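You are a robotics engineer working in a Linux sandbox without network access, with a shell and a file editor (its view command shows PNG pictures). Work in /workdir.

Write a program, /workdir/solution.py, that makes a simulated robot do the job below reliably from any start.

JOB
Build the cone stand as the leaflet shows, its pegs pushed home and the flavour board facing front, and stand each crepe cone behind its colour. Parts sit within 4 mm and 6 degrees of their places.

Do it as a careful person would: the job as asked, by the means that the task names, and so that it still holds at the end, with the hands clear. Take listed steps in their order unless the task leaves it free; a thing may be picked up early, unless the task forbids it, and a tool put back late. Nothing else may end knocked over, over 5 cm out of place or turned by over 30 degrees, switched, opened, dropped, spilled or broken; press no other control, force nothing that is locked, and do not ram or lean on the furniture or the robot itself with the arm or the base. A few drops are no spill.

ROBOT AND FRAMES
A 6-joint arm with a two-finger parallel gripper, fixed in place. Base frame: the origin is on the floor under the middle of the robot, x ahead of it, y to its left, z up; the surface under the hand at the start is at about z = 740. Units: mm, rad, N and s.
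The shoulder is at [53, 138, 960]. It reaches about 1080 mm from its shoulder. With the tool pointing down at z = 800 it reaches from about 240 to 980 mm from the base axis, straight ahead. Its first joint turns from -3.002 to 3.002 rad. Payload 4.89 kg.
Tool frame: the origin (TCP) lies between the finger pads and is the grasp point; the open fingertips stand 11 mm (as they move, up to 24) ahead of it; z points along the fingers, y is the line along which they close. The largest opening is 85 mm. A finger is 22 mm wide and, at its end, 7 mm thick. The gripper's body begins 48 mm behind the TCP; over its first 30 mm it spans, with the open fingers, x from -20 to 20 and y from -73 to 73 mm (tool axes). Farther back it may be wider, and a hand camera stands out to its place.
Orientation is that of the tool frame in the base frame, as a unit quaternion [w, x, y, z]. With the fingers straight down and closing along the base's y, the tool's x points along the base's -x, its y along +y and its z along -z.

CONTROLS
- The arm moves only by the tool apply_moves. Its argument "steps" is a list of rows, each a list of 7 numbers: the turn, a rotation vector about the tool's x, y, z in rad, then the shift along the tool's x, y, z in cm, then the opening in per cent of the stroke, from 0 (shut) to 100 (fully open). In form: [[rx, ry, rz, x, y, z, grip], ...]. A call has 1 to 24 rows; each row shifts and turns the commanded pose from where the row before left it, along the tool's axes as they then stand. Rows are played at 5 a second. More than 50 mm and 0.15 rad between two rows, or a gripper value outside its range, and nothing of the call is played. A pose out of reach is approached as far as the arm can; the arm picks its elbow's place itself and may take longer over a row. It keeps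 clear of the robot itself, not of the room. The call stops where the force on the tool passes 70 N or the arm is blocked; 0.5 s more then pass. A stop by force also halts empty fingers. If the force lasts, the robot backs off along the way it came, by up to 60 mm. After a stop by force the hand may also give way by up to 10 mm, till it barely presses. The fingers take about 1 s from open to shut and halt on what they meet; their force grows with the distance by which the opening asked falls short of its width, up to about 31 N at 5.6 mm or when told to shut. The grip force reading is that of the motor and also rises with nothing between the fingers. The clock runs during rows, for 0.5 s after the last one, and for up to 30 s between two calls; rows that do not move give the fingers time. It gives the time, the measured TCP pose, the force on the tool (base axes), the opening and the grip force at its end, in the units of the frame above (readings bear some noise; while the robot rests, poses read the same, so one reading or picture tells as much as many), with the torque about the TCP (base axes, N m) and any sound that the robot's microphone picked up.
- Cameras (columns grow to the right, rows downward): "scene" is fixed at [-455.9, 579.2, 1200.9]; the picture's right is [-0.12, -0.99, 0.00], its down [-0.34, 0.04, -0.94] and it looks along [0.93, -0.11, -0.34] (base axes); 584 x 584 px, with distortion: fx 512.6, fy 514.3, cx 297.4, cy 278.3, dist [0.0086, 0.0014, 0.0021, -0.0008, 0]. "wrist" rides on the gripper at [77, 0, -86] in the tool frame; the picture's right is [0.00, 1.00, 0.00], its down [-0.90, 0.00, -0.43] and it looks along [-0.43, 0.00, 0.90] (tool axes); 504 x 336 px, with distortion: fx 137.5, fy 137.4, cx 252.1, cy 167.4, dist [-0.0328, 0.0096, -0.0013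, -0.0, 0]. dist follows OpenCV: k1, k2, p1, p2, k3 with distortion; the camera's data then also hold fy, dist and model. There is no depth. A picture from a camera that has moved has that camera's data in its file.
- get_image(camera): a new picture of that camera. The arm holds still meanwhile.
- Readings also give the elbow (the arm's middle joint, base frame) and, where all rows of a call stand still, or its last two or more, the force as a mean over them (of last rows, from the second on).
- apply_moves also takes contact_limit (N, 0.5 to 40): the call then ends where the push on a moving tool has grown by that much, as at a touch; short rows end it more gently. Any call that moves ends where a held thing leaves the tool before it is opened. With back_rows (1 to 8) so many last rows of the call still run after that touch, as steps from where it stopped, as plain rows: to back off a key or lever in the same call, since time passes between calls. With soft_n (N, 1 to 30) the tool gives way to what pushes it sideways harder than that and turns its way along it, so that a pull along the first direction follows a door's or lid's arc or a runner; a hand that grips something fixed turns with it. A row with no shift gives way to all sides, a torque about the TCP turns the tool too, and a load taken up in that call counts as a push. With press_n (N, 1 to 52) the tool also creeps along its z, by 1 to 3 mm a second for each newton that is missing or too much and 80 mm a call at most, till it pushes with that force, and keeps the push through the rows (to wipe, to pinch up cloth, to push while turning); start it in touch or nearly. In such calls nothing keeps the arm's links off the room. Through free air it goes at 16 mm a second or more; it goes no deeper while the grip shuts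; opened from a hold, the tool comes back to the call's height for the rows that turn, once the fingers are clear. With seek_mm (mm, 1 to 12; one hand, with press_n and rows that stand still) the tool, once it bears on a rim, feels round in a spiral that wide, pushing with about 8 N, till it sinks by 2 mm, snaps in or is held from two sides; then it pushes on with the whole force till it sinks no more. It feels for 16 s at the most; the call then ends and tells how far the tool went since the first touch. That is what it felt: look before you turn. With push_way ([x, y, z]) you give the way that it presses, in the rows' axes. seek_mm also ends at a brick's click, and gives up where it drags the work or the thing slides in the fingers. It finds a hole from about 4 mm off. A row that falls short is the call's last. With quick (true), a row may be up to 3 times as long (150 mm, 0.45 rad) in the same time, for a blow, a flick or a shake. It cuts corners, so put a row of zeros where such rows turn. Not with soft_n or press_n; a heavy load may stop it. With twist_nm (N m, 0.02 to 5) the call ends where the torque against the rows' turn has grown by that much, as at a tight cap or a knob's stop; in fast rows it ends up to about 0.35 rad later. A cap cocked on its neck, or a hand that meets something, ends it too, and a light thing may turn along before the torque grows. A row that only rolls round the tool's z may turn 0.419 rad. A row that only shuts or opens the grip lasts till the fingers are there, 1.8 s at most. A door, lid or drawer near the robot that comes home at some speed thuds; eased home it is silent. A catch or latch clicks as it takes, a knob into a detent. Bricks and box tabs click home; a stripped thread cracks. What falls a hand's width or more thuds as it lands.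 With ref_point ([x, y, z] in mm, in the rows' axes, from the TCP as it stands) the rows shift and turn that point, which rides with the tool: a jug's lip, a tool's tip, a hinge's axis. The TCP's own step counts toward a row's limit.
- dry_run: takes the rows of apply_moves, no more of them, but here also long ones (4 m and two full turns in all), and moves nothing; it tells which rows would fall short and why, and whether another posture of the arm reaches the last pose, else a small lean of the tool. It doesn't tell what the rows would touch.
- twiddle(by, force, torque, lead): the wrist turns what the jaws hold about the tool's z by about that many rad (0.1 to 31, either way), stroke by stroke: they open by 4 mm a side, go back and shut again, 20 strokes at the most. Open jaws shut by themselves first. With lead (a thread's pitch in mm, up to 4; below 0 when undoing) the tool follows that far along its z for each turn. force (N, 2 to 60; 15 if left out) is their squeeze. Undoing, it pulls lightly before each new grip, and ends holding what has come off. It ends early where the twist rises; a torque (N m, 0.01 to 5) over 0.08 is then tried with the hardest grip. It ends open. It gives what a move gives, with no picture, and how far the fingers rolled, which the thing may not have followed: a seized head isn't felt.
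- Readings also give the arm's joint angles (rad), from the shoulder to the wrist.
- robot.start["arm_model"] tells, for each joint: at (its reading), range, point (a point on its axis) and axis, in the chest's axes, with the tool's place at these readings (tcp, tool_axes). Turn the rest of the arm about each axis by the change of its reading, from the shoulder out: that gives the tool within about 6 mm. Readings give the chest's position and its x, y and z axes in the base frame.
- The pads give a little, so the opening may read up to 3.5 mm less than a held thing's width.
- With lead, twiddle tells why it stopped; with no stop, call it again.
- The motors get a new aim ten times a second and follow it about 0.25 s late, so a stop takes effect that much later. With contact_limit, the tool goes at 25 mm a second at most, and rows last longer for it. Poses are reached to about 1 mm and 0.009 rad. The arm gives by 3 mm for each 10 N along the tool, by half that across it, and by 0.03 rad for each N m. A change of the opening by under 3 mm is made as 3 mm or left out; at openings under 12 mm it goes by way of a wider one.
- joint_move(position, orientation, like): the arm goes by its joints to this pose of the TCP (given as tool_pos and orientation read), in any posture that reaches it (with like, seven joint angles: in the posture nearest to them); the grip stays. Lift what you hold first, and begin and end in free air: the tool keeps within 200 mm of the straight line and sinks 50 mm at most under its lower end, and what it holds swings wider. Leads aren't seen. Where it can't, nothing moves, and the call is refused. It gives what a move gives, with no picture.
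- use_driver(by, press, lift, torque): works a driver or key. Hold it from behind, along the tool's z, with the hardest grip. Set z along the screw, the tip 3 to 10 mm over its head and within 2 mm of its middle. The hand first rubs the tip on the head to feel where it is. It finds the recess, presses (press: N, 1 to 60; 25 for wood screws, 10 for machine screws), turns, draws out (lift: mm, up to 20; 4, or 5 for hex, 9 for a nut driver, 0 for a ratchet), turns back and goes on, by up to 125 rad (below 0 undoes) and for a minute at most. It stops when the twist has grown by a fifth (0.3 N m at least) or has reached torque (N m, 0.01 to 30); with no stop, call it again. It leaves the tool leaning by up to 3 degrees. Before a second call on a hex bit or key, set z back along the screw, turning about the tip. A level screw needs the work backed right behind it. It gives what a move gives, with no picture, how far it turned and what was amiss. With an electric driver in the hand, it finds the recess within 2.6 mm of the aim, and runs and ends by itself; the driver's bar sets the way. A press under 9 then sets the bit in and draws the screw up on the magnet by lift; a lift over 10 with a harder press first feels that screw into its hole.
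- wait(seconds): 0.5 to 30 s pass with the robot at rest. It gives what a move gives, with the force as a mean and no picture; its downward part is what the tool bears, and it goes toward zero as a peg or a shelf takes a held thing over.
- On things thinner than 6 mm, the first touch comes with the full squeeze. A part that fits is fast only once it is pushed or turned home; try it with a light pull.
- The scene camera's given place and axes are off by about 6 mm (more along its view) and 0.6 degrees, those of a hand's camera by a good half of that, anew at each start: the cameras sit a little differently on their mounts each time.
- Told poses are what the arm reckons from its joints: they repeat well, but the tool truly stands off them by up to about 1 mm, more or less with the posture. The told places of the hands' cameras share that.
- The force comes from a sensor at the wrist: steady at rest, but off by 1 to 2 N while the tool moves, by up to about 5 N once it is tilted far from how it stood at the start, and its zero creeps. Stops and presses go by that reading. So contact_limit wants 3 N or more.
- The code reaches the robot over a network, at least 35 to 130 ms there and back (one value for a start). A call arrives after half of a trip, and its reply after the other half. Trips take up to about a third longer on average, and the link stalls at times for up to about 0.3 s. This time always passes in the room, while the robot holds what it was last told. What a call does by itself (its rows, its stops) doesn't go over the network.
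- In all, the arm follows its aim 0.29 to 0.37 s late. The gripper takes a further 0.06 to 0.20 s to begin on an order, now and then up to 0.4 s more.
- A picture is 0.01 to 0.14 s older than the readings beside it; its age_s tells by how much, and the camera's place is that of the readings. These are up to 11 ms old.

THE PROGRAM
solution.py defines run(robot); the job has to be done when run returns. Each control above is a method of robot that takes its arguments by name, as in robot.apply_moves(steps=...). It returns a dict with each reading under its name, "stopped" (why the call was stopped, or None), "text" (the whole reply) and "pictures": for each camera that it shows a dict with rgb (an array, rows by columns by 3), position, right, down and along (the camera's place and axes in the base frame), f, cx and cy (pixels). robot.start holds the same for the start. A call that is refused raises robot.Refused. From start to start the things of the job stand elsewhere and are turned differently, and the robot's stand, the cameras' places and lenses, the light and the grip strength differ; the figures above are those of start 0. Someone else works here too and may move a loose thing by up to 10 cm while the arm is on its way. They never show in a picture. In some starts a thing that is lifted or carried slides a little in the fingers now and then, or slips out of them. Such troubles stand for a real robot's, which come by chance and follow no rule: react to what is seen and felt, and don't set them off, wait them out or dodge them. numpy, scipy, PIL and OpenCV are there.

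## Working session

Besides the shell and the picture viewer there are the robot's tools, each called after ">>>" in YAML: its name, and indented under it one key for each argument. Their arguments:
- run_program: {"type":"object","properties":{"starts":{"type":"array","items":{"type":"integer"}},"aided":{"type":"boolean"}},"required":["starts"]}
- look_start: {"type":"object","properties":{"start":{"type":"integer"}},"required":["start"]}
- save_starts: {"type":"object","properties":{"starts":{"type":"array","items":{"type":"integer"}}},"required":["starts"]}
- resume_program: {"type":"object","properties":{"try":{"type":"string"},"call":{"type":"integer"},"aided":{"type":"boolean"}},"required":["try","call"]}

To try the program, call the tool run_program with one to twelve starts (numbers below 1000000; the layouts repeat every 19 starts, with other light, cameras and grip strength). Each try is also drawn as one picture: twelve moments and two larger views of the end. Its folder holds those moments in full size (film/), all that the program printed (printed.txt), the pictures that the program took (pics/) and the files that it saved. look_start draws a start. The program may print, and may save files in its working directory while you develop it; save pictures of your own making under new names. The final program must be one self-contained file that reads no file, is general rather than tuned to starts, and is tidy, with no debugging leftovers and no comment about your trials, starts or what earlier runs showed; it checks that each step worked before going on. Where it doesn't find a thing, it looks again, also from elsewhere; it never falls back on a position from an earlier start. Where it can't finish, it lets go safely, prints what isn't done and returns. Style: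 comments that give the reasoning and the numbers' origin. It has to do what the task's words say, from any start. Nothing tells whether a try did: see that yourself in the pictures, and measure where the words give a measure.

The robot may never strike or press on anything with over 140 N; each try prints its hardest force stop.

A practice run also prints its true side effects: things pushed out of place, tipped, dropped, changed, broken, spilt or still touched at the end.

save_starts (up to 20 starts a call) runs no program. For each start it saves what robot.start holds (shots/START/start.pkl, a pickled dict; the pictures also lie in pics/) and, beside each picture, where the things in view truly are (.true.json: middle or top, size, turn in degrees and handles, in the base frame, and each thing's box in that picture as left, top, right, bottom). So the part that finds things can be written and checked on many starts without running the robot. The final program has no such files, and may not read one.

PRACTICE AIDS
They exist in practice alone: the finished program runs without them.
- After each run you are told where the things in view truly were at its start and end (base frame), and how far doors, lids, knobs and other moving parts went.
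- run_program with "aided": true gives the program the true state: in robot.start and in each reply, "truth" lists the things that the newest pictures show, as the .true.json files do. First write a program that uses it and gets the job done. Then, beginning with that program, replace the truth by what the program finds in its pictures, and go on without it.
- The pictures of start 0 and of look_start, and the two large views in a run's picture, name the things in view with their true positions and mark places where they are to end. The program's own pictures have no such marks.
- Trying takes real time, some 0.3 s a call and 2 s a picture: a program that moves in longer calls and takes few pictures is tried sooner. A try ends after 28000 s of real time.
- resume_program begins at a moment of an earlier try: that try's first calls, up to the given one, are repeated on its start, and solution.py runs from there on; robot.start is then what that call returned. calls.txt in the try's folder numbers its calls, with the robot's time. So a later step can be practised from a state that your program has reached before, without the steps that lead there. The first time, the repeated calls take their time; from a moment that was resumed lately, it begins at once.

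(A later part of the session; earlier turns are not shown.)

>>> run_program:
  starts: [1000,1001,1002,1003,1004,1005,1006,1007,1008,1009,1010,1011]

```text
start 1000: the program ran to its end; ended at 1201 s after 613 calls; force stops 0; side effects: none; picture: runs/052_start1000/film.png
truly, at the start (base frame, mm): stand plinth middle [607.0, 523.0, 753.0], turned -48.0 degrees; stand cheek middle [387.0, 699.0, 825.0], turned -50.0 degrees; stand cheek middle [424.0, 657.0, 825.0], turned -50.0 degrees; cone shelf middle [361.0, 523.0, 746.0], turned -45.0 degrees; locking peg middle [156.0, 730.0, 748.0], turned -127.0 degrees; locking peg middle [843.0, 117.0, 748.0], turned 156.0 degrees; red crepe cone middle [918.0, 341.0, 814.0], turned -48.0 degrees; yellow crepe cone middle [911.0, 235.0, 814.0], turned -48.0 degrees; brown crepe cone middle [812.0, 345.0, 814.0], turned -48.0 degrees; cone shelf middle [575.0, 248.0, 746.0], turned -41.0 degrees; locking peg middle [267.0, 716.0, 748.0], turned 134.0 degrees; locking peg middle [759.0, 266.0, 748.0], turned -20.0 degrees; red crepe cone middle [968.0, 286.0, 814.0], turned -48.0 degrees; yellow crepe cone middle [862.0, 290.0, 814.0], turned -48.0 degrees; brown crepe cone middle [869.0, 396.0, 814.0], turned -48.0 degrees; flavour board middle [337.0, 811.0, 773.0], turned 31.0 degrees
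truly, at the end (base frame, mm): stand plinth middle [607.0, 523.0, 753.0], turned -48.0 degrees; stand cheek middle [540.0, 613.0, 829.0], turned -48.0 degrees; stand cheek middle [690.0, 447.0, 829.0], turned -48.0 degrees; cone shelf middle [588.0, 506.0, 846.0], turned 132.0 degrees; locking peg middle [566.0, 640.0, 900.0], turned 132.0 degrees; locking peg middle [720.0, 469.0, 900.0], turned -48.0 degrees; red crepe cone middle [597.0, 606.0, 886.0], turned -93.0 degrees; yellow crepe cone middle [588.0, 506.0, 846.0], turned -19.0 degrees; brown crepe cone middle [688.0, 505.0, 886.0], turned -97.0 degrees; cone shelf middle [643.0, 555.0, 886.0], turned 132.0 degrees; locking peg middle [510.0, 591.0, 860.0], turned 132.0 degrees; locking peg middle [665.0, 419.0, 860.0], turned -48.0 degrees; red crepe cone middle [542.0, 556.0, 846.0], turned -48.0 degrees; yellow crepe cone middle [643.0, 555.0, 886.0], turned 172.0 degrees; brown crepe cone middle [633.0, 455.0, 846.0], turned 41.0 degrees; flavour board middle [551.0, 472.0, 777.0], turned -48.0 degrees
The stand is built and filled.

start 1001: the program ran to its end; ended at 1123 s after 584 calls; force stops 0; side effects: none; picture: runs/052_start1001/film.png
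truly, at the start (base frame, mm): stand plinth middle [548.0, 388.0, 753.0], turned -44.0 degrees; stand cheek middle [366.0, 595.0, 825.0], turned -60.0 degrees; stand cheek middle [394.0, 546.0, 825.0], turned -60.0 degrees; cone shelf middle [325.0, 364.0, 746.0], turned -47.0 degrees; locking peg middle [63.0, 527.0, 748.0], turned -82.0 degrees; locking peg middle [691.0, -59.0, 748.0], turned -168.0 degrees; red crepe cone middle [804.0, 137.0, 814.0], turned -52.0 degrees; yellow crepe cone middle [790.0, 32.0, 814.0], turned -52.0 degrees; brown crepe cone middle [699.0, 149.0, 814.0], turned -52.0 degrees; cone shelf middle [556.0, 119.0, 746.0], turned -46.0 degrees; locking peg middle [158.0, 437.0, 748.0], turned 132.0 degrees; locking peg middle [740.0, -23.0, 748.0], turned -44.0 degrees; red crepe cone middle [850.0, 79.0, 814.0], turned -52.0 degrees; yellow crepe cone middle [744.0, 91.0, 814.0], turned -52.0 degrees; brown crepe cone middle [758.0, 196.0, 814.0], turned -52.0 degrees; flavour board middle [269.0, 631.0, 773.0], turned 42.0 degrees
truly, at the end (base frame, mm): stand plinth middle [548.0, 388.0, 753.0], turned -44.0 degrees; stand cheek middle [473.0, 472.0, 829.0], turned -44.0 degrees; stand cheek middle [636.0, 318.0, 829.0], turned -43.0 degrees; cone shelf middle [528.0, 368.0, 846.0], turned 136.0 degrees; locking peg middle [497.0, 501.0, 900.0], turned 136.0 degrees; locking peg middle [663.0, 342.0, 900.0], turned -43.0 degrees; red crepe cone middle [530.0, 468.0, 886.0], turned -20.0 degrees; yellow crepe cone middle [528.0, 368.0, 846.0], turned -5.0 degrees; brown crepe cone middle [578.0, 321.0, 846.0], turned 111.0 degrees; cone shelf middle [579.0, 421.0, 886.0], turned 136.0 degrees; locking peg middle [444.0,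 448.0, 860.0], turned 136.0 degrees; locking peg middle [613.0, 288.0, 860.0], turned -44.0 degrees; red crepe cone middle [479.0, 415.0, 846.0], turned 21.0 degrees; yellow crepe cone middle [579.0, 421.0, 886.0], turned 175.0 degrees; brown crepe cone middle [629.0, 375.0, 886.0], turned -93.0 degrees; flavour board middle [496.0, 333.0, 777.0], turned -44.0 degrees
The stand is built and filled.

start 1002: the program ran to its end; ended at 1062 s after 586 calls; force stops 0; side effects: none; picture: runs/052_start1002/film.png
truly, at the start (base frame, mm): stand plinth middle [535.0, 371.0, 753.0], turned -35.0 degrees; stand cheek middle [374.0, 584.0, 825.0], turned -41.0 degrees; stand cheek middle [416.0, 547.0, 825.0], turned -41.0 degrees; cone shelf middle [260.0, 369.0, 746.0], turned -36.0 degrees; locking peg middle [249.0, 509.0, 748.0], turned 35.0 degrees; locking peg middle [655.0, -10.0, 748.0], turned -111.0 degrees; red crepe cone middle [789.0, 215.0, 814.0], turned -44.0 degrees; yellow crepe cone middle [788.0, 109.0, 814.0], turned -44.0 degrees; brown crepe cone middle [683.0, 212.0, 814.0], turned -44.0 degrees; cone shelf middle [497.0, 156.0, 746.0], turned -53.0 degrees; locking peg middle [167.0, 539.0, 748.0], turned 151.0 degrees; locking peg middle [758.0, 11.0, 748.0], turned -176.0 degrees; red crepe cone middle [842.0, 163.0, 814.0], turned -44.0 degrees; yellow crepe cone middle [735.0, 161.0, 814.0], turned -44.0 degrees; brown crepe cone middle [736.0, 267.0, 814.0], turned -44.0 degrees; flavour board middle [285.0, 644.0, 773.0], turned 40.0 degrees
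truly, at the end (base frame, mm): stand plinth middle [535.0, 371.0, 753.0], turned -35.0 degrees; stand cheek middle [450.0, 444.0, 829.0], turned -35.0 degrees; stand cheek middle [633.0, 315.0, 829.0], turned -35.0 degrees; cone shelf middle [562.0, 409.0, 886.0], turned 145.0 degrees; locking peg middle [426.0, 415.0, 860.0], turned 145.0 degrees; red crepe cone middle [507.0, 449.0, 886.0], turned -8.0 degrees; yellow crepe cone middle [520.0, 348.0, 846.0], turned 10.0 degrees; brown crepe cone middle [576.0, 309.0, 846.0], turned 128.0 degrees; cone shelf middle [520.0, 348.0, 846.0], turned 145.0 degrees; locking peg middle [468.0, 475.0, 900.0], turned 145.0 degrees; red crepe cone middle [465.0, 387.0, 846.0], turned 38.0 degrees; yellow crepe cone middle [562.0, 409.0, 886.0], turned -152.0 degrees; brown crepe cone middle [618.0, 370.0, 886.0], turned -80.0 degrees; flavour board middle [492.0, 309.0, 777.0], turned -35.0 degrees; grooved block middle [395.0, 566.0, 750.0], turned -41.0 degrees; grooved block middle [285.0, 644.0, 749.0], turned -50.0 degrees
The stand is built and filled.

start 1003: the program ran to its end; ended at 1163 s after 585 calls; force stops 0; side effects: none; picture: runs/052_start1003/film.png
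truly, at the start (base frame, mm): stand plinth middle [463.0, 461.0, 753.0], turned -50.0 degrees; stand cheek middle [273.0, 643.0, 825.0], turned -50.0 degrees; stand cheek middle [309.0, 600.0, 825.0], turned -50.0 degrees; cone shelf middle [242.0, 433.0, 746.0], turned -35.0 degrees; locking peg middle [57.0, 608.0, 748.0], turned 111.0 degrees; locking peg middle [619.0, 160.0, 748.0], turned -22.0 degrees; red crepe cone middle [729.0, 270.0, 814.0], turned -54.0 degrees; yellow crepe cone middle [712.0, 165.0, 814.0], turned -54.0 degrees; brown crepe cone middle [624.0, 284.0, 814.0], turned -54.0 degrees; cone shelf middle [440.0, 177.0, 746.0], turned -46.0 degrees; locking peg middle [190.0, 667.0, 748.0], turned 151.0 degrees; locking peg middle [660.0, 49.0, 748.0], turned -69.0 degrees; red crepe cone middle [773.0, 210.0, 814.0], turned -54.0 degrees; yellow crepe cone middle [668.0, 225.0, 814.0], turned -54.0 degrees; brown crepe cone middle [686.0, 329.0, 814.0], turned -54.0 degrees; flavour board middle [278.0, 800.0, 773.0], turned 45.0 degrees
truly, at the end (base frame, mm): stand plinth middle [463.0, 461.0, 753.0], turned -50.0 degrees; stand cheek middle [399.0, 554.0, 829.0], turned -50.0 degrees; stand cheek middle [542.0, 382.0, 829.0], turned -50.0 degrees; cone shelf middle [442.0, 444.0, 846.0], turned 130.0 degrees; locking peg middle [425.0, 580.0, 900.0], turned 130.0 degrees; locking peg middle [517.0, 356.0, 860.0], turned -50.0 degrees; red crepe cone middle [455.0, 544.0, 886.0], turned -27.0 degrees; yellow crepe cone middle [442.0, 444.0, 846.0], turned -14.0 degrees; brown crepe cone middle [542.0, 439.0, 886.0], turned -99.0 degrees; cone shelf middle [499.0, 492.0, 886.0], turned 130.0 degrees; locking peg middle [368.0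, 532.0, 860.0], turned 130.0 degrees; locking peg middle [573.0, 403.0, 900.0], turned -51.0 degrees; red crepe cone middle [398.0, 497.0, 846.0], turned 15.0 degrees; yellow crepe cone middle [499.0, 492.0, 886.0], turned -92.0 degrees; brown crepe cone middle [485.0, 392.0, 846.0], turned 105.0 degrees; flavour board middle [404.0, 413.0, 777.0], turned -50.0 degrees
The stand is built and filled.

start 1004: the program ran to its end; ended at 1223 s after 628 calls; force stops 0; side effects: none; picture: runs/052_start1004/film.png
truly, at the start (base frame, mm): stand plinth middle [635.0, 509.0, 753.0], turned -42.0 degrees; stand cheek middle [419.0, 688.0, 825.0], turned -32.0 degrees; stand cheek middle [467.0, 659.0, 825.0], turned -32.0 degrees; cone shelf middle [369.0, 500.0, 746.0], turned 145.0 degrees; locking peg middle [154.0, 670.0, 748.0], turned -104.0 degrees; locking peg middle [718.0, 108.0, 748.0], turned -44.0 degrees; red crepe cone middle [888.0, 325.0, 814.0], turned -40.0 degrees; yellow crepe cone middle [897.0, 219.0, 814.0], turned -40.0 degrees; brown crepe cone middle [782.0, 313.0, 814.0], turned -40.0 degrees; cone shelf middle [614.0, 272.0, 746.0], turned -38.0 degrees; locking peg middle [278.0, 695.0, 748.0], turned 119.0 degrees; locking peg middle [731.0, 266.0, 748.0], turned -64.0 degrees; red crepe cone middle [945.0, 277.0, 814.0], turned -40.0 degrees; yellow crepe cone middle [840.0, 266.0, 814.0], turned -40.0 degrees; brown crepe cone middle [831.0, 372.0, 814.0], turned -40.0 degrees; flavour board middle [351.0, 785.0, 773.0], turned 68.0 degrees
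truly, at the end (base frame, mm): stand plinth middle [635.0, 509.0, 753.0], turned -42.0 degrees; stand cheek middle [559.0, 592.0, 829.0], turned -42.0 degrees; stand cheek middle [724.0, 441.0, 829.0], turned -42.0 degrees; cone shelf middle [667.0, 544.0, 886.0], turned -42.0 degrees; locking peg middle [582.0, 622.0, 900.0], turned 138.0 degrees; locking peg middle [752.0, 466.0, 900.0], turned -42.0 degrees; red crepe cone middle [617.0, 590.0, 886.0], turned 129.0 degrees; yellow crepe cone middle [617.0, 489.0, 846.0], turned 9.0 degrees; brown crepe cone middle [667.0, 443.0, 846.0], turned 125.0 degrees; cone shelf middle [617.0, 489.0, 846.0], turned 138.0 degrees; locking peg middle [532.0, 567.0, 860.0], turned 138.0 degrees; locking peg middle [702.0, 412.0, 860.0], turned -42.0 degrees; red crepe cone middle [567.0, 535.0, 846.0], turned -37.0 degrees; yellow crepe cone middle [667.0, 544.0, 886.0], turned -81.0 degrees; brown crepe cone middle [717.0, 498.0, 886.0], turned -96.0 degrees; flavour board middle [585.0, 453.0, 777.0], turned -42.0 degrees
The stand is built and filled.

start 1005: the program ran to its end; ended at 1313 s after 698 calls; force stops 0; side effects: none; picture: runs/052_start1005/film.png
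truly, at the start (base frame, mm): stand plinth middle [610.0, 559.0, 753.0], turned -55.0 degrees; stand cheek middle [436.0, 783.0, 825.0], turned -32.0 degrees; stand cheek middle [483.0, 754.0, 825.0], turned -32.0 degrees; cone shelf middle [341.0, 573.0, 746.0], turned 143.0 degrees; locking peg middle [212.0, 700.0, 748.0], turned -166.0 degrees; locking peg middle [722.0, 277.0, 748.0], turned -36.0 degrees; red crepe cone middle [863.0, 389.0, 814.0], turned -37.0 degrees; yellow crepe cone middle [877.0, 284.0, 814.0], turned -37.0 degrees; brown crepe cone middle [759.0, 372.0, 814.0], turned -37.0 degrees; cone shelf middle [598.0, 314.0, 746.0], turned -45.0 degrees; locking peg middle [209.0, 779.0, 748.0], turned 163.0 degrees; locking peg middle [744.0, 184.0, 748.0], turned -78.0 degrees; red crepe cone middle [923.0, 345.0, 814.0], turned -37.0 degrees; yellow crepe cone middle [818.0, 328.0, 814.0], turned -37.0 degrees; brown crepe cone middle [804.0, 433.0, 814.0], turned -37.0 degrees; flavour board middle [318.0, 848.0, 773.0], turned 65.0 degrees
truly, at the end (base frame, mm): stand plinth middle [610.0, 559.0, 753.0], turned -55.0 degrees; stand cheek middle [554.0, 656.0, 829.0], turned -55.0 degrees; stand cheek middle [682.0, 472.0, 829.0], turned -55.0 degrees; cone shelf middle [648.0, 585.0, 886.0], turned -55.0 degrees; locking peg middle [522.0, 637.0, 860.0], turned 125.0 degrees; locking peg middle [654.0, 448.0, 860.0], turned -55.0 degrees; red crepe cone middle [609.0, 640.0, 886.0], turned -92.0 degrees; yellow crepe cone middle [588.0, 543.0, 846.0], turned -17.0 degrees; brown crepe cone middle [627.0, 487.0, 846.0], turned 117.0 degrees; cone shelf middle [588.0, 543.0, 846.0], turned -55.0 degrees; locking peg middle [583.0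, 679.0, 900.0], turned 125.0 degrees; locking peg middle [714.0, 490.0, 900.0], turned -56.0 degrees; red crepe cone middle [549.0, 599.0, 846.0], turned -60.0 degrees; yellow crepe cone middle [648.0, 585.0, 886.0], turned -13.0 degrees; brown crepe cone middle [687.0, 529.0, 886.0], turned -109.0 degrees; flavour board middle [548.0, 516.0, 777.0], turned -55.0 degrees
The stand is built and filled.

start 1006: the program ran to its end; ended at 1488 s after 727 calls; force stops 0; side effects: none; picture: runs/052_start1006/film.png
truly, at the start (base frame, mm): stand plinth middle [531.0, 461.0, 753.0], turned -50.0 degrees; stand cheek middle [313.0, 622.0, 825.0], turned -32.0 degrees; stand cheek middle [360.0, 592.0, 825.0], turned -32.0 degrees; cone shelf middle [326.0, 419.0, 746.0], turned -48.0 degrees; locking peg middle [103.0, 647.0, 748.0], turned 20.0 degrees; locking peg middle [732.0, 52.0, 748.0], turned -73.0 degrees; red crepe cone middle [798.0, 275.0, 814.0], turned -34.0 degrees; yellow crepe cone middle [817.0, 171.0, 814.0], turned -34.0 degrees; brown crepe cone middle [694.0, 253.0, 814.0], turned -34.0 degrees; cone shelf middle [536.0, 189.0, 746.0], turned -41.0 degrees; locking peg middle [195.0, 711.0, 748.0], turned -141.0 degrees; locking peg middle [684.0, 173.0, 748.0], turned 136.0 degrees; red crepe cone middle [859.0, 234.0, 814.0], turned -34.0 degrees; yellow crepe cone middle [756.0, 212.0, 814.0], turned -34.0 degrees; brown crepe cone middle [736.0, 317.0, 814.0], turned -34.0 degrees; flavour board middle [331.0, 788.0, 773.0], turned 77.0 degrees
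truly, at the end (base frame, mm): stand plinth middle [531.0, 461.0, 753.0], turned -50.0 degrees; stand cheek middle [467.0, 553.0, 829.0], turned -50.0 degrees; stand cheek middle [610.0, 381.0, 829.0], turned -50.0 degrees; cone shelf middle [510.0, 443.0, 846.0], turned 130.0 degrees; locking peg middle [493.0, 579.0, 900.0], turned 130.0 degrees; locking peg middle [641.0, 402.0, 900.0], turned -52.0 degrees; red crepe cone middle [523.0, 542.0, 886.0], turned -12.0 degrees; yellow crepe cone middle [510.0, 443.0, 846.0], turned -7.0 degrees; brown crepe cone middle [553.0, 391.0, 846.0], turned 124.0 degrees; cone shelf middle [567.0, 490.0, 886.0], turned 130.0 degrees; locking peg middle [436.0, 532.0, 860.0], turned 130.0 degrees; locking peg middle [584.0, 354.0, 860.0], turned -50.0 degrees; red crepe cone middle [466.0, 495.0, 846.0], turned 33.0 degrees; yellow crepe cone middle [567.0, 490.0, 886.0], turned -11.0 degrees; brown crepe cone middle [610.0, 438.0, 886.0], turned -99.0 degrees; flavour board middle [473.0, 412.0, 777.0], turned -50.0 degrees
The stand is built and filled.

start 1007: the program ran to its end; ended at 1167 s after 603 calls; force stops 0; side effects: none; picture: runs/052_start1007/film.png
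truly, at the start (base frame, mm): stand plinth middle [595.0, 458.0, 753.0], turned 132.0 degrees; stand cheek middle [383.0, 641.0, 825.0], turned -38.0 degrees; stand cheek middle [427.0, 607.0, 825.0], turned -38.0 degrees; cone shelf middle [290.0, 471.0, 746.0], turned -49.0 degrees; locking peg middle [198.0, 717.0, 748.0], turned -76.0 degrees; locking peg middle [729.0, 14.0, 748.0], turned -155.0 degrees; red crepe cone middle [841.0, 290.0, 814.0], turned -45.0 degrees; yellow crepe cone middle [840.0, 184.0, 814.0], turned -45.0 degrees; brown crepe cone middle [735.0, 289.0, 814.0], turned -45.0 degrees; cone shelf middle [583.0, 216.0, 746.0], turned -30.0 degrees; locking peg middle [285.0, 656.0, 748.0], turned 143.0 degrees; locking peg middle [750.0, 83.0, 748.0], turned -59.0 degrees; red crepe cone middle [894.0, 238.0, 814.0], turned -45.0 degrees; yellow crepe cone middle [788.0, 236.0, 814.0], turned -45.0 degrees; brown crepe cone middle [789.0, 342.0, 814.0], turned -45.0 degrees; flavour board middle [342.0, 795.0, 773.0], turned 68.0 degrees
truly, at the end (base frame, mm): stand plinth middle [595.0, 457.0, 753.0], turned 132.0 degrees; stand cheek middle [662.0, 367.0, 829.0], turned 132.0 degrees; stand cheek middle [513.0, 534.0, 829.0], turned 132.0 degrees; cone shelf middle [559.0, 426.0, 886.0], turned -49.0 degrees; locking peg middle [483.0, 512.0, 900.0], turned 132.0 degrees; locking peg middle [636.0, 340.0, 900.0], turned -48.0 degrees; red crepe cone middle [604.0, 375.0, 886.0], turned 159.0 degrees; yellow crepe cone middle [615.0, 476.0, 846.0], turned -168.0 degrees; brown crepe cone middle [514.0, 477.0, 886.0], turned 87.0 degrees; cone shelf middle [615.0, 476.0, 846.0], turned -48.0 degrees; locking peg middle [537.0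, 561.0, 860.0], turned 132.0 degrees; red crepe cone middle [660.0, 425.0, 846.0], turned -153.0 degrees; yellow crepe cone middle [559.0, 426.0, 886.0], turned 14.0 degrees; brown crepe cone middle [570.0, 526.0, 846.0], turned -29.0 degrees; grooved block middle [405.0, 624.0, 750.0], turned -38.0 degrees; grooved block middle [342.0, 795.0, 749.0], turned -22.0 degrees
The stand is built and filled.

start 1008: the program ran to its end; ended at 1073 s after 562 calls; force stops 0; side effects: none; picture: runs/052_start1008/film.png
truly, at the start (base frame, mm): stand plinth middle [620.0, 494.0, 753.0], turned -45.0 degrees; stand cheek middle [433.0, 675.0, 825.0], turned -23.0 degrees; stand cheek middle [485.0, 653.0, 825.0], turned -23.0 degrees; cone shelf middle [423.0, 494.0, 746.0], turned -45.0 degrees; locking peg middle [132.0, 659.0, 748.0], turned -83.0 degrees; locking peg middle [743.0, 111.0, 748.0], turned -173.0 degrees; red crepe cone middle [878.0, 322.0, 814.0], turned -39.0 degrees; yellow crepe cone middle [888.0, 216.0, 814.0], turned -39.0 degrees; brown crepe cone middle [773.0, 309.0, 814.0], turned -39.0 degrees; cone shelf middle [623.0, 252.0, 746.0], turned -37.0 degrees; locking peg middle [223.0, 615.0, 748.0], turned 111.0 degrees; locking peg middle [835.0, 142.0, 748.0], turned -174.0 degrees; red crepe cone middle [936.0, 275.0, 814.0], turned -39.0 degrees; yellow crepe cone middle [831.0, 263.0, 814.0], turned -39.0 degrees; brown crepe cone middle [821.0, 368.0, 814.0], turned -39.0 degrees; flavour board middle [382.0, 827.0, 773.0], turned 23.0 degrees
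truly, at the end (base frame, mm): stand plinth middle [620.0, 494.0, 753.0], turned -45.0 degrees; stand cheek middle [547.0, 579.0, 829.0], turned -45.0 degrees; stand cheek middle [707.0, 422.0, 829.0], turned -44.0 degrees; cone shelf middle [601.0, 474.0, 846.0], turned -44.0 degrees; locking peg middle [571.0, 607.0, 900.0], turned 135.0 degrees; locking peg middle [683.0, 393.0, 860.0], turned -45.0 degrees; red crepe cone middle [604.0, 574.0, 886.0], turned 143.0 degrees; yellow crepe cone middle [601.0, 474.0, 846.0], turned -8.0 degrees; brown crepe cone middle [649.0, 426.0, 846.0], turned 125.0 degrees; cone shelf middle [652.0, 526.0, 886.0], turned 136.0 degrees; locking peg middle [518.0, 555.0, 860.0], turned 136.0 degrees; locking peg middle [735.0, 446.0, 900.0], turned -45.0 degrees; red crepe cone middle [552.0, 521.0, 846.0], turned -38.0 degrees; yellow crepe cone middle [652.0, 526.0, 886.0], turned -82.0 degrees; brown crepe cone middle [701.0, 479.0, 886.0], turned -98.0 degrees; flavour board middle [567.0, 439.0, 777.0], turned -44.0 degrees
The stand is built and filled.

start 1009: the program ran to its end; ended at 1121 s after 585 calls; force stops 0; side effects: none; picture: runs/052_start1009/film.png
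truly, at the start (base frame, mm): stand plinth middle [571.0, 527.0, 753.0], turned -43.0 degrees; stand cheek middle [333.0, 685.0, 825.0], turned -56.0 degrees; stand cheek middle [364.0, 639.0, 825.0], turned -56.0 degrees; cone shelf middle [290.0, 514.0, 746.0], turned -49.0 degrees; locking peg middle [217.0, 675.0, 748.0], turned -41.0 degrees; locking peg middle [843.0, 127.0, 748.0], turned 131.0 degrees; red crepe cone middle [847.0, 356.0, 814.0], turned -44.0 degrees; yellow crepe cone middle [847.0, 250.0, 814.0], turned -44.0 degrees; brown crepe cone middle [741.0, 353.0, 814.0], turned -44.0 degrees; cone shelf middle [557.0, 302.0, 746.0], turned 124.0 degrees; locking peg middle [262.0, 725.0, 748.0], turned -93.0 degrees; locking peg middle [742.0, 264.0, 748.0], turned -32.0 degrees; red crepe cone middle [900.0, 305.0, 814.0], turned -44.0 degrees; yellow crepe cone middle [794.0, 302.0, 814.0], turned -44.0 degrees; brown crepe cone middle [794.0, 408.0, 814.0], turned -44.0 degrees; flavour board middle [408.0, 874.0, 773.0], turned 40.0 degrees
truly, at the end (base frame, mm): stand plinth middle [571.0, 527.0, 753.0], turned -43.0 degrees; stand cheek middle [496.0, 611.0, 829.0], turned -43.0 degrees; stand cheek middle [660.0, 459.0, 829.0], turned -43.0 degrees; cone shelf middle [604.0, 562.0, 886.0], turned 137.0 degrees; locking peg middle [519.0, 640.0, 900.0], turned 137.0 degrees; locking peg middle [689.0, 484.0, 900.0], turned -43.0 degrees; red crepe cone middle [554.0, 608.0, 886.0], turned -15.0 degrees; yellow crepe cone middle [554.0, 508.0, 846.0], turned -13.0 degrees; brown crepe cone middle [604.0, 462.0, 846.0], turned 120.0 degrees; cone shelf middle [554.0, 508.0, 846.0], turned -43.0 degrees; locking peg middle [469.0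, 586.0, 860.0], turned 137.0 degrees; locking peg middle [639.0, 429.0, 860.0], turned -43.0 degrees; red crepe cone middle [504.0, 554.0, 846.0], turned -41.0 degrees; yellow crepe cone middle [604.0, 562.0, 886.0], turned -88.0 degrees; brown crepe cone middle [654.0, 516.0, 886.0], turned -88.0 degrees; flavour board middle [519.0, 472.0, 777.0], turned -43.0 degrees
The stand is built and filled.

start 1010: the program ran to its end; ended at 1283 s after 703 calls; force stops 0; side effects: none; picture: runs/052_start1010/film.png
truly, at the start (base frame, mm): stand plinth middle [517.0, 368.0, 753.0], turned 131.0 degrees; stand cheek middle [333.0, 558.0, 825.0], turned -47.0 degrees; stand cheek middle [371.0, 517.0, 825.0], turned -47.0 degrees; cone shelf middle [307.0, 361.0, 746.0], turned -43.0 degrees; locking peg middle [85.0, 541.0, 748.0], turned -69.0 degrees; locking peg middle [570.0, 6.0, 748.0], turned -23.0 degrees; red crepe cone middle [819.0, 180.0, 814.0], turned -48.0 degrees; yellow crepe cone middle [813.0, 74.0, 814.0], turned -48.0 degrees; brown crepe cone middle [713.0, 183.0, 814.0], turned -48.0 degrees; cone shelf middle [537.0, 129.0, 746.0], turned -43.0 degrees; locking peg middle [193.0, 523.0, 748.0], turned 135.0 degrees; locking peg middle [681.0, 93.0, 748.0], turned -17.0 degrees; red crepe cone middle [869.0, 126.0, 814.0], turned -48.0 degrees; yellow crepe cone middle [763.0, 129.0, 814.0], turned -48.0 degrees; brown crepe cone middle [769.0, 235.0, 814.0], turned -48.0 degrees; flavour board middle [342.0, 703.0, 773.0], turned 19.0 degrees
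truly, at the end (base frame, mm): stand plinth middle [518.0, 368.0, 753.0], turned 131.0 degrees; stand cheek middle [584.0, 277.0, 829.0], turned 131.0 degrees; stand cheek middle [437.0, 447.0, 829.0], turned 131.0 degrees; cone shelf middle [539.0, 387.0, 846.0], turned 131.0 degrees; locking peg middle [407.0, 426.0, 900.0], turned 130.0 degrees; locking peg middle [558.0, 251.0, 900.0], turned -49.0 degrees; red crepe cone middle [527.0, 287.0, 886.0], turned 158.0 degrees; yellow crepe cone middle [539.0, 387.0, 846.0], turned -172.0 degrees; brown crepe cone middle [438.0, 390.0, 886.0], turned 84.0 degrees; cone shelf middle [483.0, 339.0, 886.0], turned -49.0 degrees; locking peg middle [463.0, 474.0, 860.0], turned 131.0 degrees; red crepe cone middle [583.0, 335.0, 846.0], turned -157.0 degrees; yellow crepe cone middle [483.0, 339.0, 886.0], turned 12.0 degrees; brown crepe cone middle [495.0, 438.0, 846.0], turned -64.0 degrees; grooved block middle [352.0, 538.0, 750.0], turned -47.0 degrees
The stand is built and filled.

start 1011: the program ran to its end; ended at 1093 s after 593 calls; force stops 0; side effects: none; picture: runs/052_start1011/film.png
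truly, at the start (base frame, mm): stand plinth middle [530.0, 400.0, 753.0], turned -40.0 degrees; stand cheek middle [345.0, 584.0, 825.0], turned -55.0 degrees; stand cheek middle [377.0, 538.0, 825.0], turned -55.0 degrees; cone shelf middle [283.0, 376.0, 746.0], turned -62.0 degrees; locking peg middle [144.0, 510.0, 748.0], turned 62.0 degrees; locking peg middle [649.0, -23.0, 748.0], turned 87.0 degrees; red crepe cone middle [789.0, 188.0, 814.0], turned -32.0 degrees; yellow crepe cone middle [811.0, 84.0, 814.0], turned -32.0 degrees; brown crepe cone middle [686.0, 162.0, 814.0], turned -32.0 degrees; cone shelf middle [535.0, 146.0, 746.0], turned 133.0 degrees; locking peg middle [187.0, 562.0, 748.0], turned 137.0 degrees; locking peg middle [568.0, 9.0, 748.0], turned -43.0 degrees; red crepe cone middle [851.0, 148.0, 814.0], turned -32.0 degrees; yellow crepe cone middle [748.0, 123.0, 814.0], turned -32.0 degrees; brown crepe cone middle [726.0, 227.0, 814.0], turned -32.0 degrees; flavour board middle [276.0, 666.0, 773.0], turned 14.0 degrees
truly, at the end (base frame, mm): stand plinth middle [530.0, 400.0, 753.0], turned -40.0 degrees; stand cheek middle [450.0, 479.0, 829.0], turned -39.0 degrees; stand cheek middle [622.0, 336.0, 829.0], turned -39.0 degrees; cone shelf middle [513.0, 378.0, 846.0], turned 141.0 degrees; locking peg middle [471.0, 509.0, 900.0], turned 141.0 degrees; locking peg middle [648.0, 362.0, 900.0], turned -39.0 degrees; red crepe cone middle [507.0, 479.0, 886.0], turned 4.0 degrees; yellow crepe cone middle [513.0, 378.0, 846.0], turned 93.0 degrees; brown crepe cone middle [565.0, 335.0, 846.0], turned 138.0 degrees; cone shelf middle [559.0, 435.0, 886.0], turned -40.0 degrees; locking peg middle [424.0, 452.0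, 860.0], turned 141.0 degrees; locking peg middle [602.0, 305.0, 860.0], turned -39.0 degrees; red crepe cone middle [460.0, 421.0, 846.0], turned 43.0 degrees; yellow crepe cone middle [559.0, 435.0, 886.0], turned -81.0 degrees; brown crepe cone middle [612.0, 392.0, 886.0], turned 1.0 degrees; flavour board middle [482.0, 342.0, 777.0], turned -40.0 degrees
The stand is built and filled.
```

```bash
cd /workdir; ls runs/052_start1007 runs/052_start1007/film; ls runs/052_start1007/pics | tail -4; cat runs/052_start1007/printed.txt | cut -c1-300; grep -n "def verdict" -A45 dev/hook.py; python3 -c "
from PIL import Image; print(Image.open('/workdir/runs/052_start1007/film.png').size)"
```

```text
runs/052_start1007:
calls.txt
film
film.png
pics
printed.txt
solution.py

runs/052_start1007/film:
00_0s.png
01_73s.png
02_100s.png
03_141s.png
04_206s.png
05_263s.png
06_370s.png
07_459s.png
08_635s.png
09_882s.png
10_996s.png
11_1167s.png
651_wrist.json
651_wrist.png
653_wrist.json
653_wrist.png
The stand is built and filled.
91:def verdict():
92-    T = max([v[2] or [] for v in LOG['views'][-4:]], key=len)
93-    for v in LOG['views'][-4:]: T = T + [t for t in v[2] or [] if all(norm(np.subtract(t['centre'], u['centre'])) > 5 or t['name'] != u['name'] for u in T)]
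94-    P = [t for t in T if 'plinth' in t['name']]
95-    if not P: return 'no truth'
96-    P = level(np.subtract(P[0]['centre'], 13 * UP), np.radians(P[0]['yaw'])); out = []
97-    for name, seat in STEPS:
98-        C = [t for t in T if (name if name != 'cone' else 'crepe') in t['name']]
99-        mid = put(P @ seat, _SH[name].middle)
100-        if C:
101-            t = min(C, key=lambda t: norm(mid - t['centre'])); out.append((name, norm(mid - t['centre']), t['tilt'], t['name'].split()[0][0]))
102-    return 'seen %d worst %s tilt %d %s' % (len(out), ' '.join('%s %.1f' % (n, max([o[1] for o in out if o[0] == n], default=-1)) for n in COUNTS), max(o[2] for o in out), ''.join(o[3] for o in out if o[0] == 'cone'))
(1280, 1000)
```

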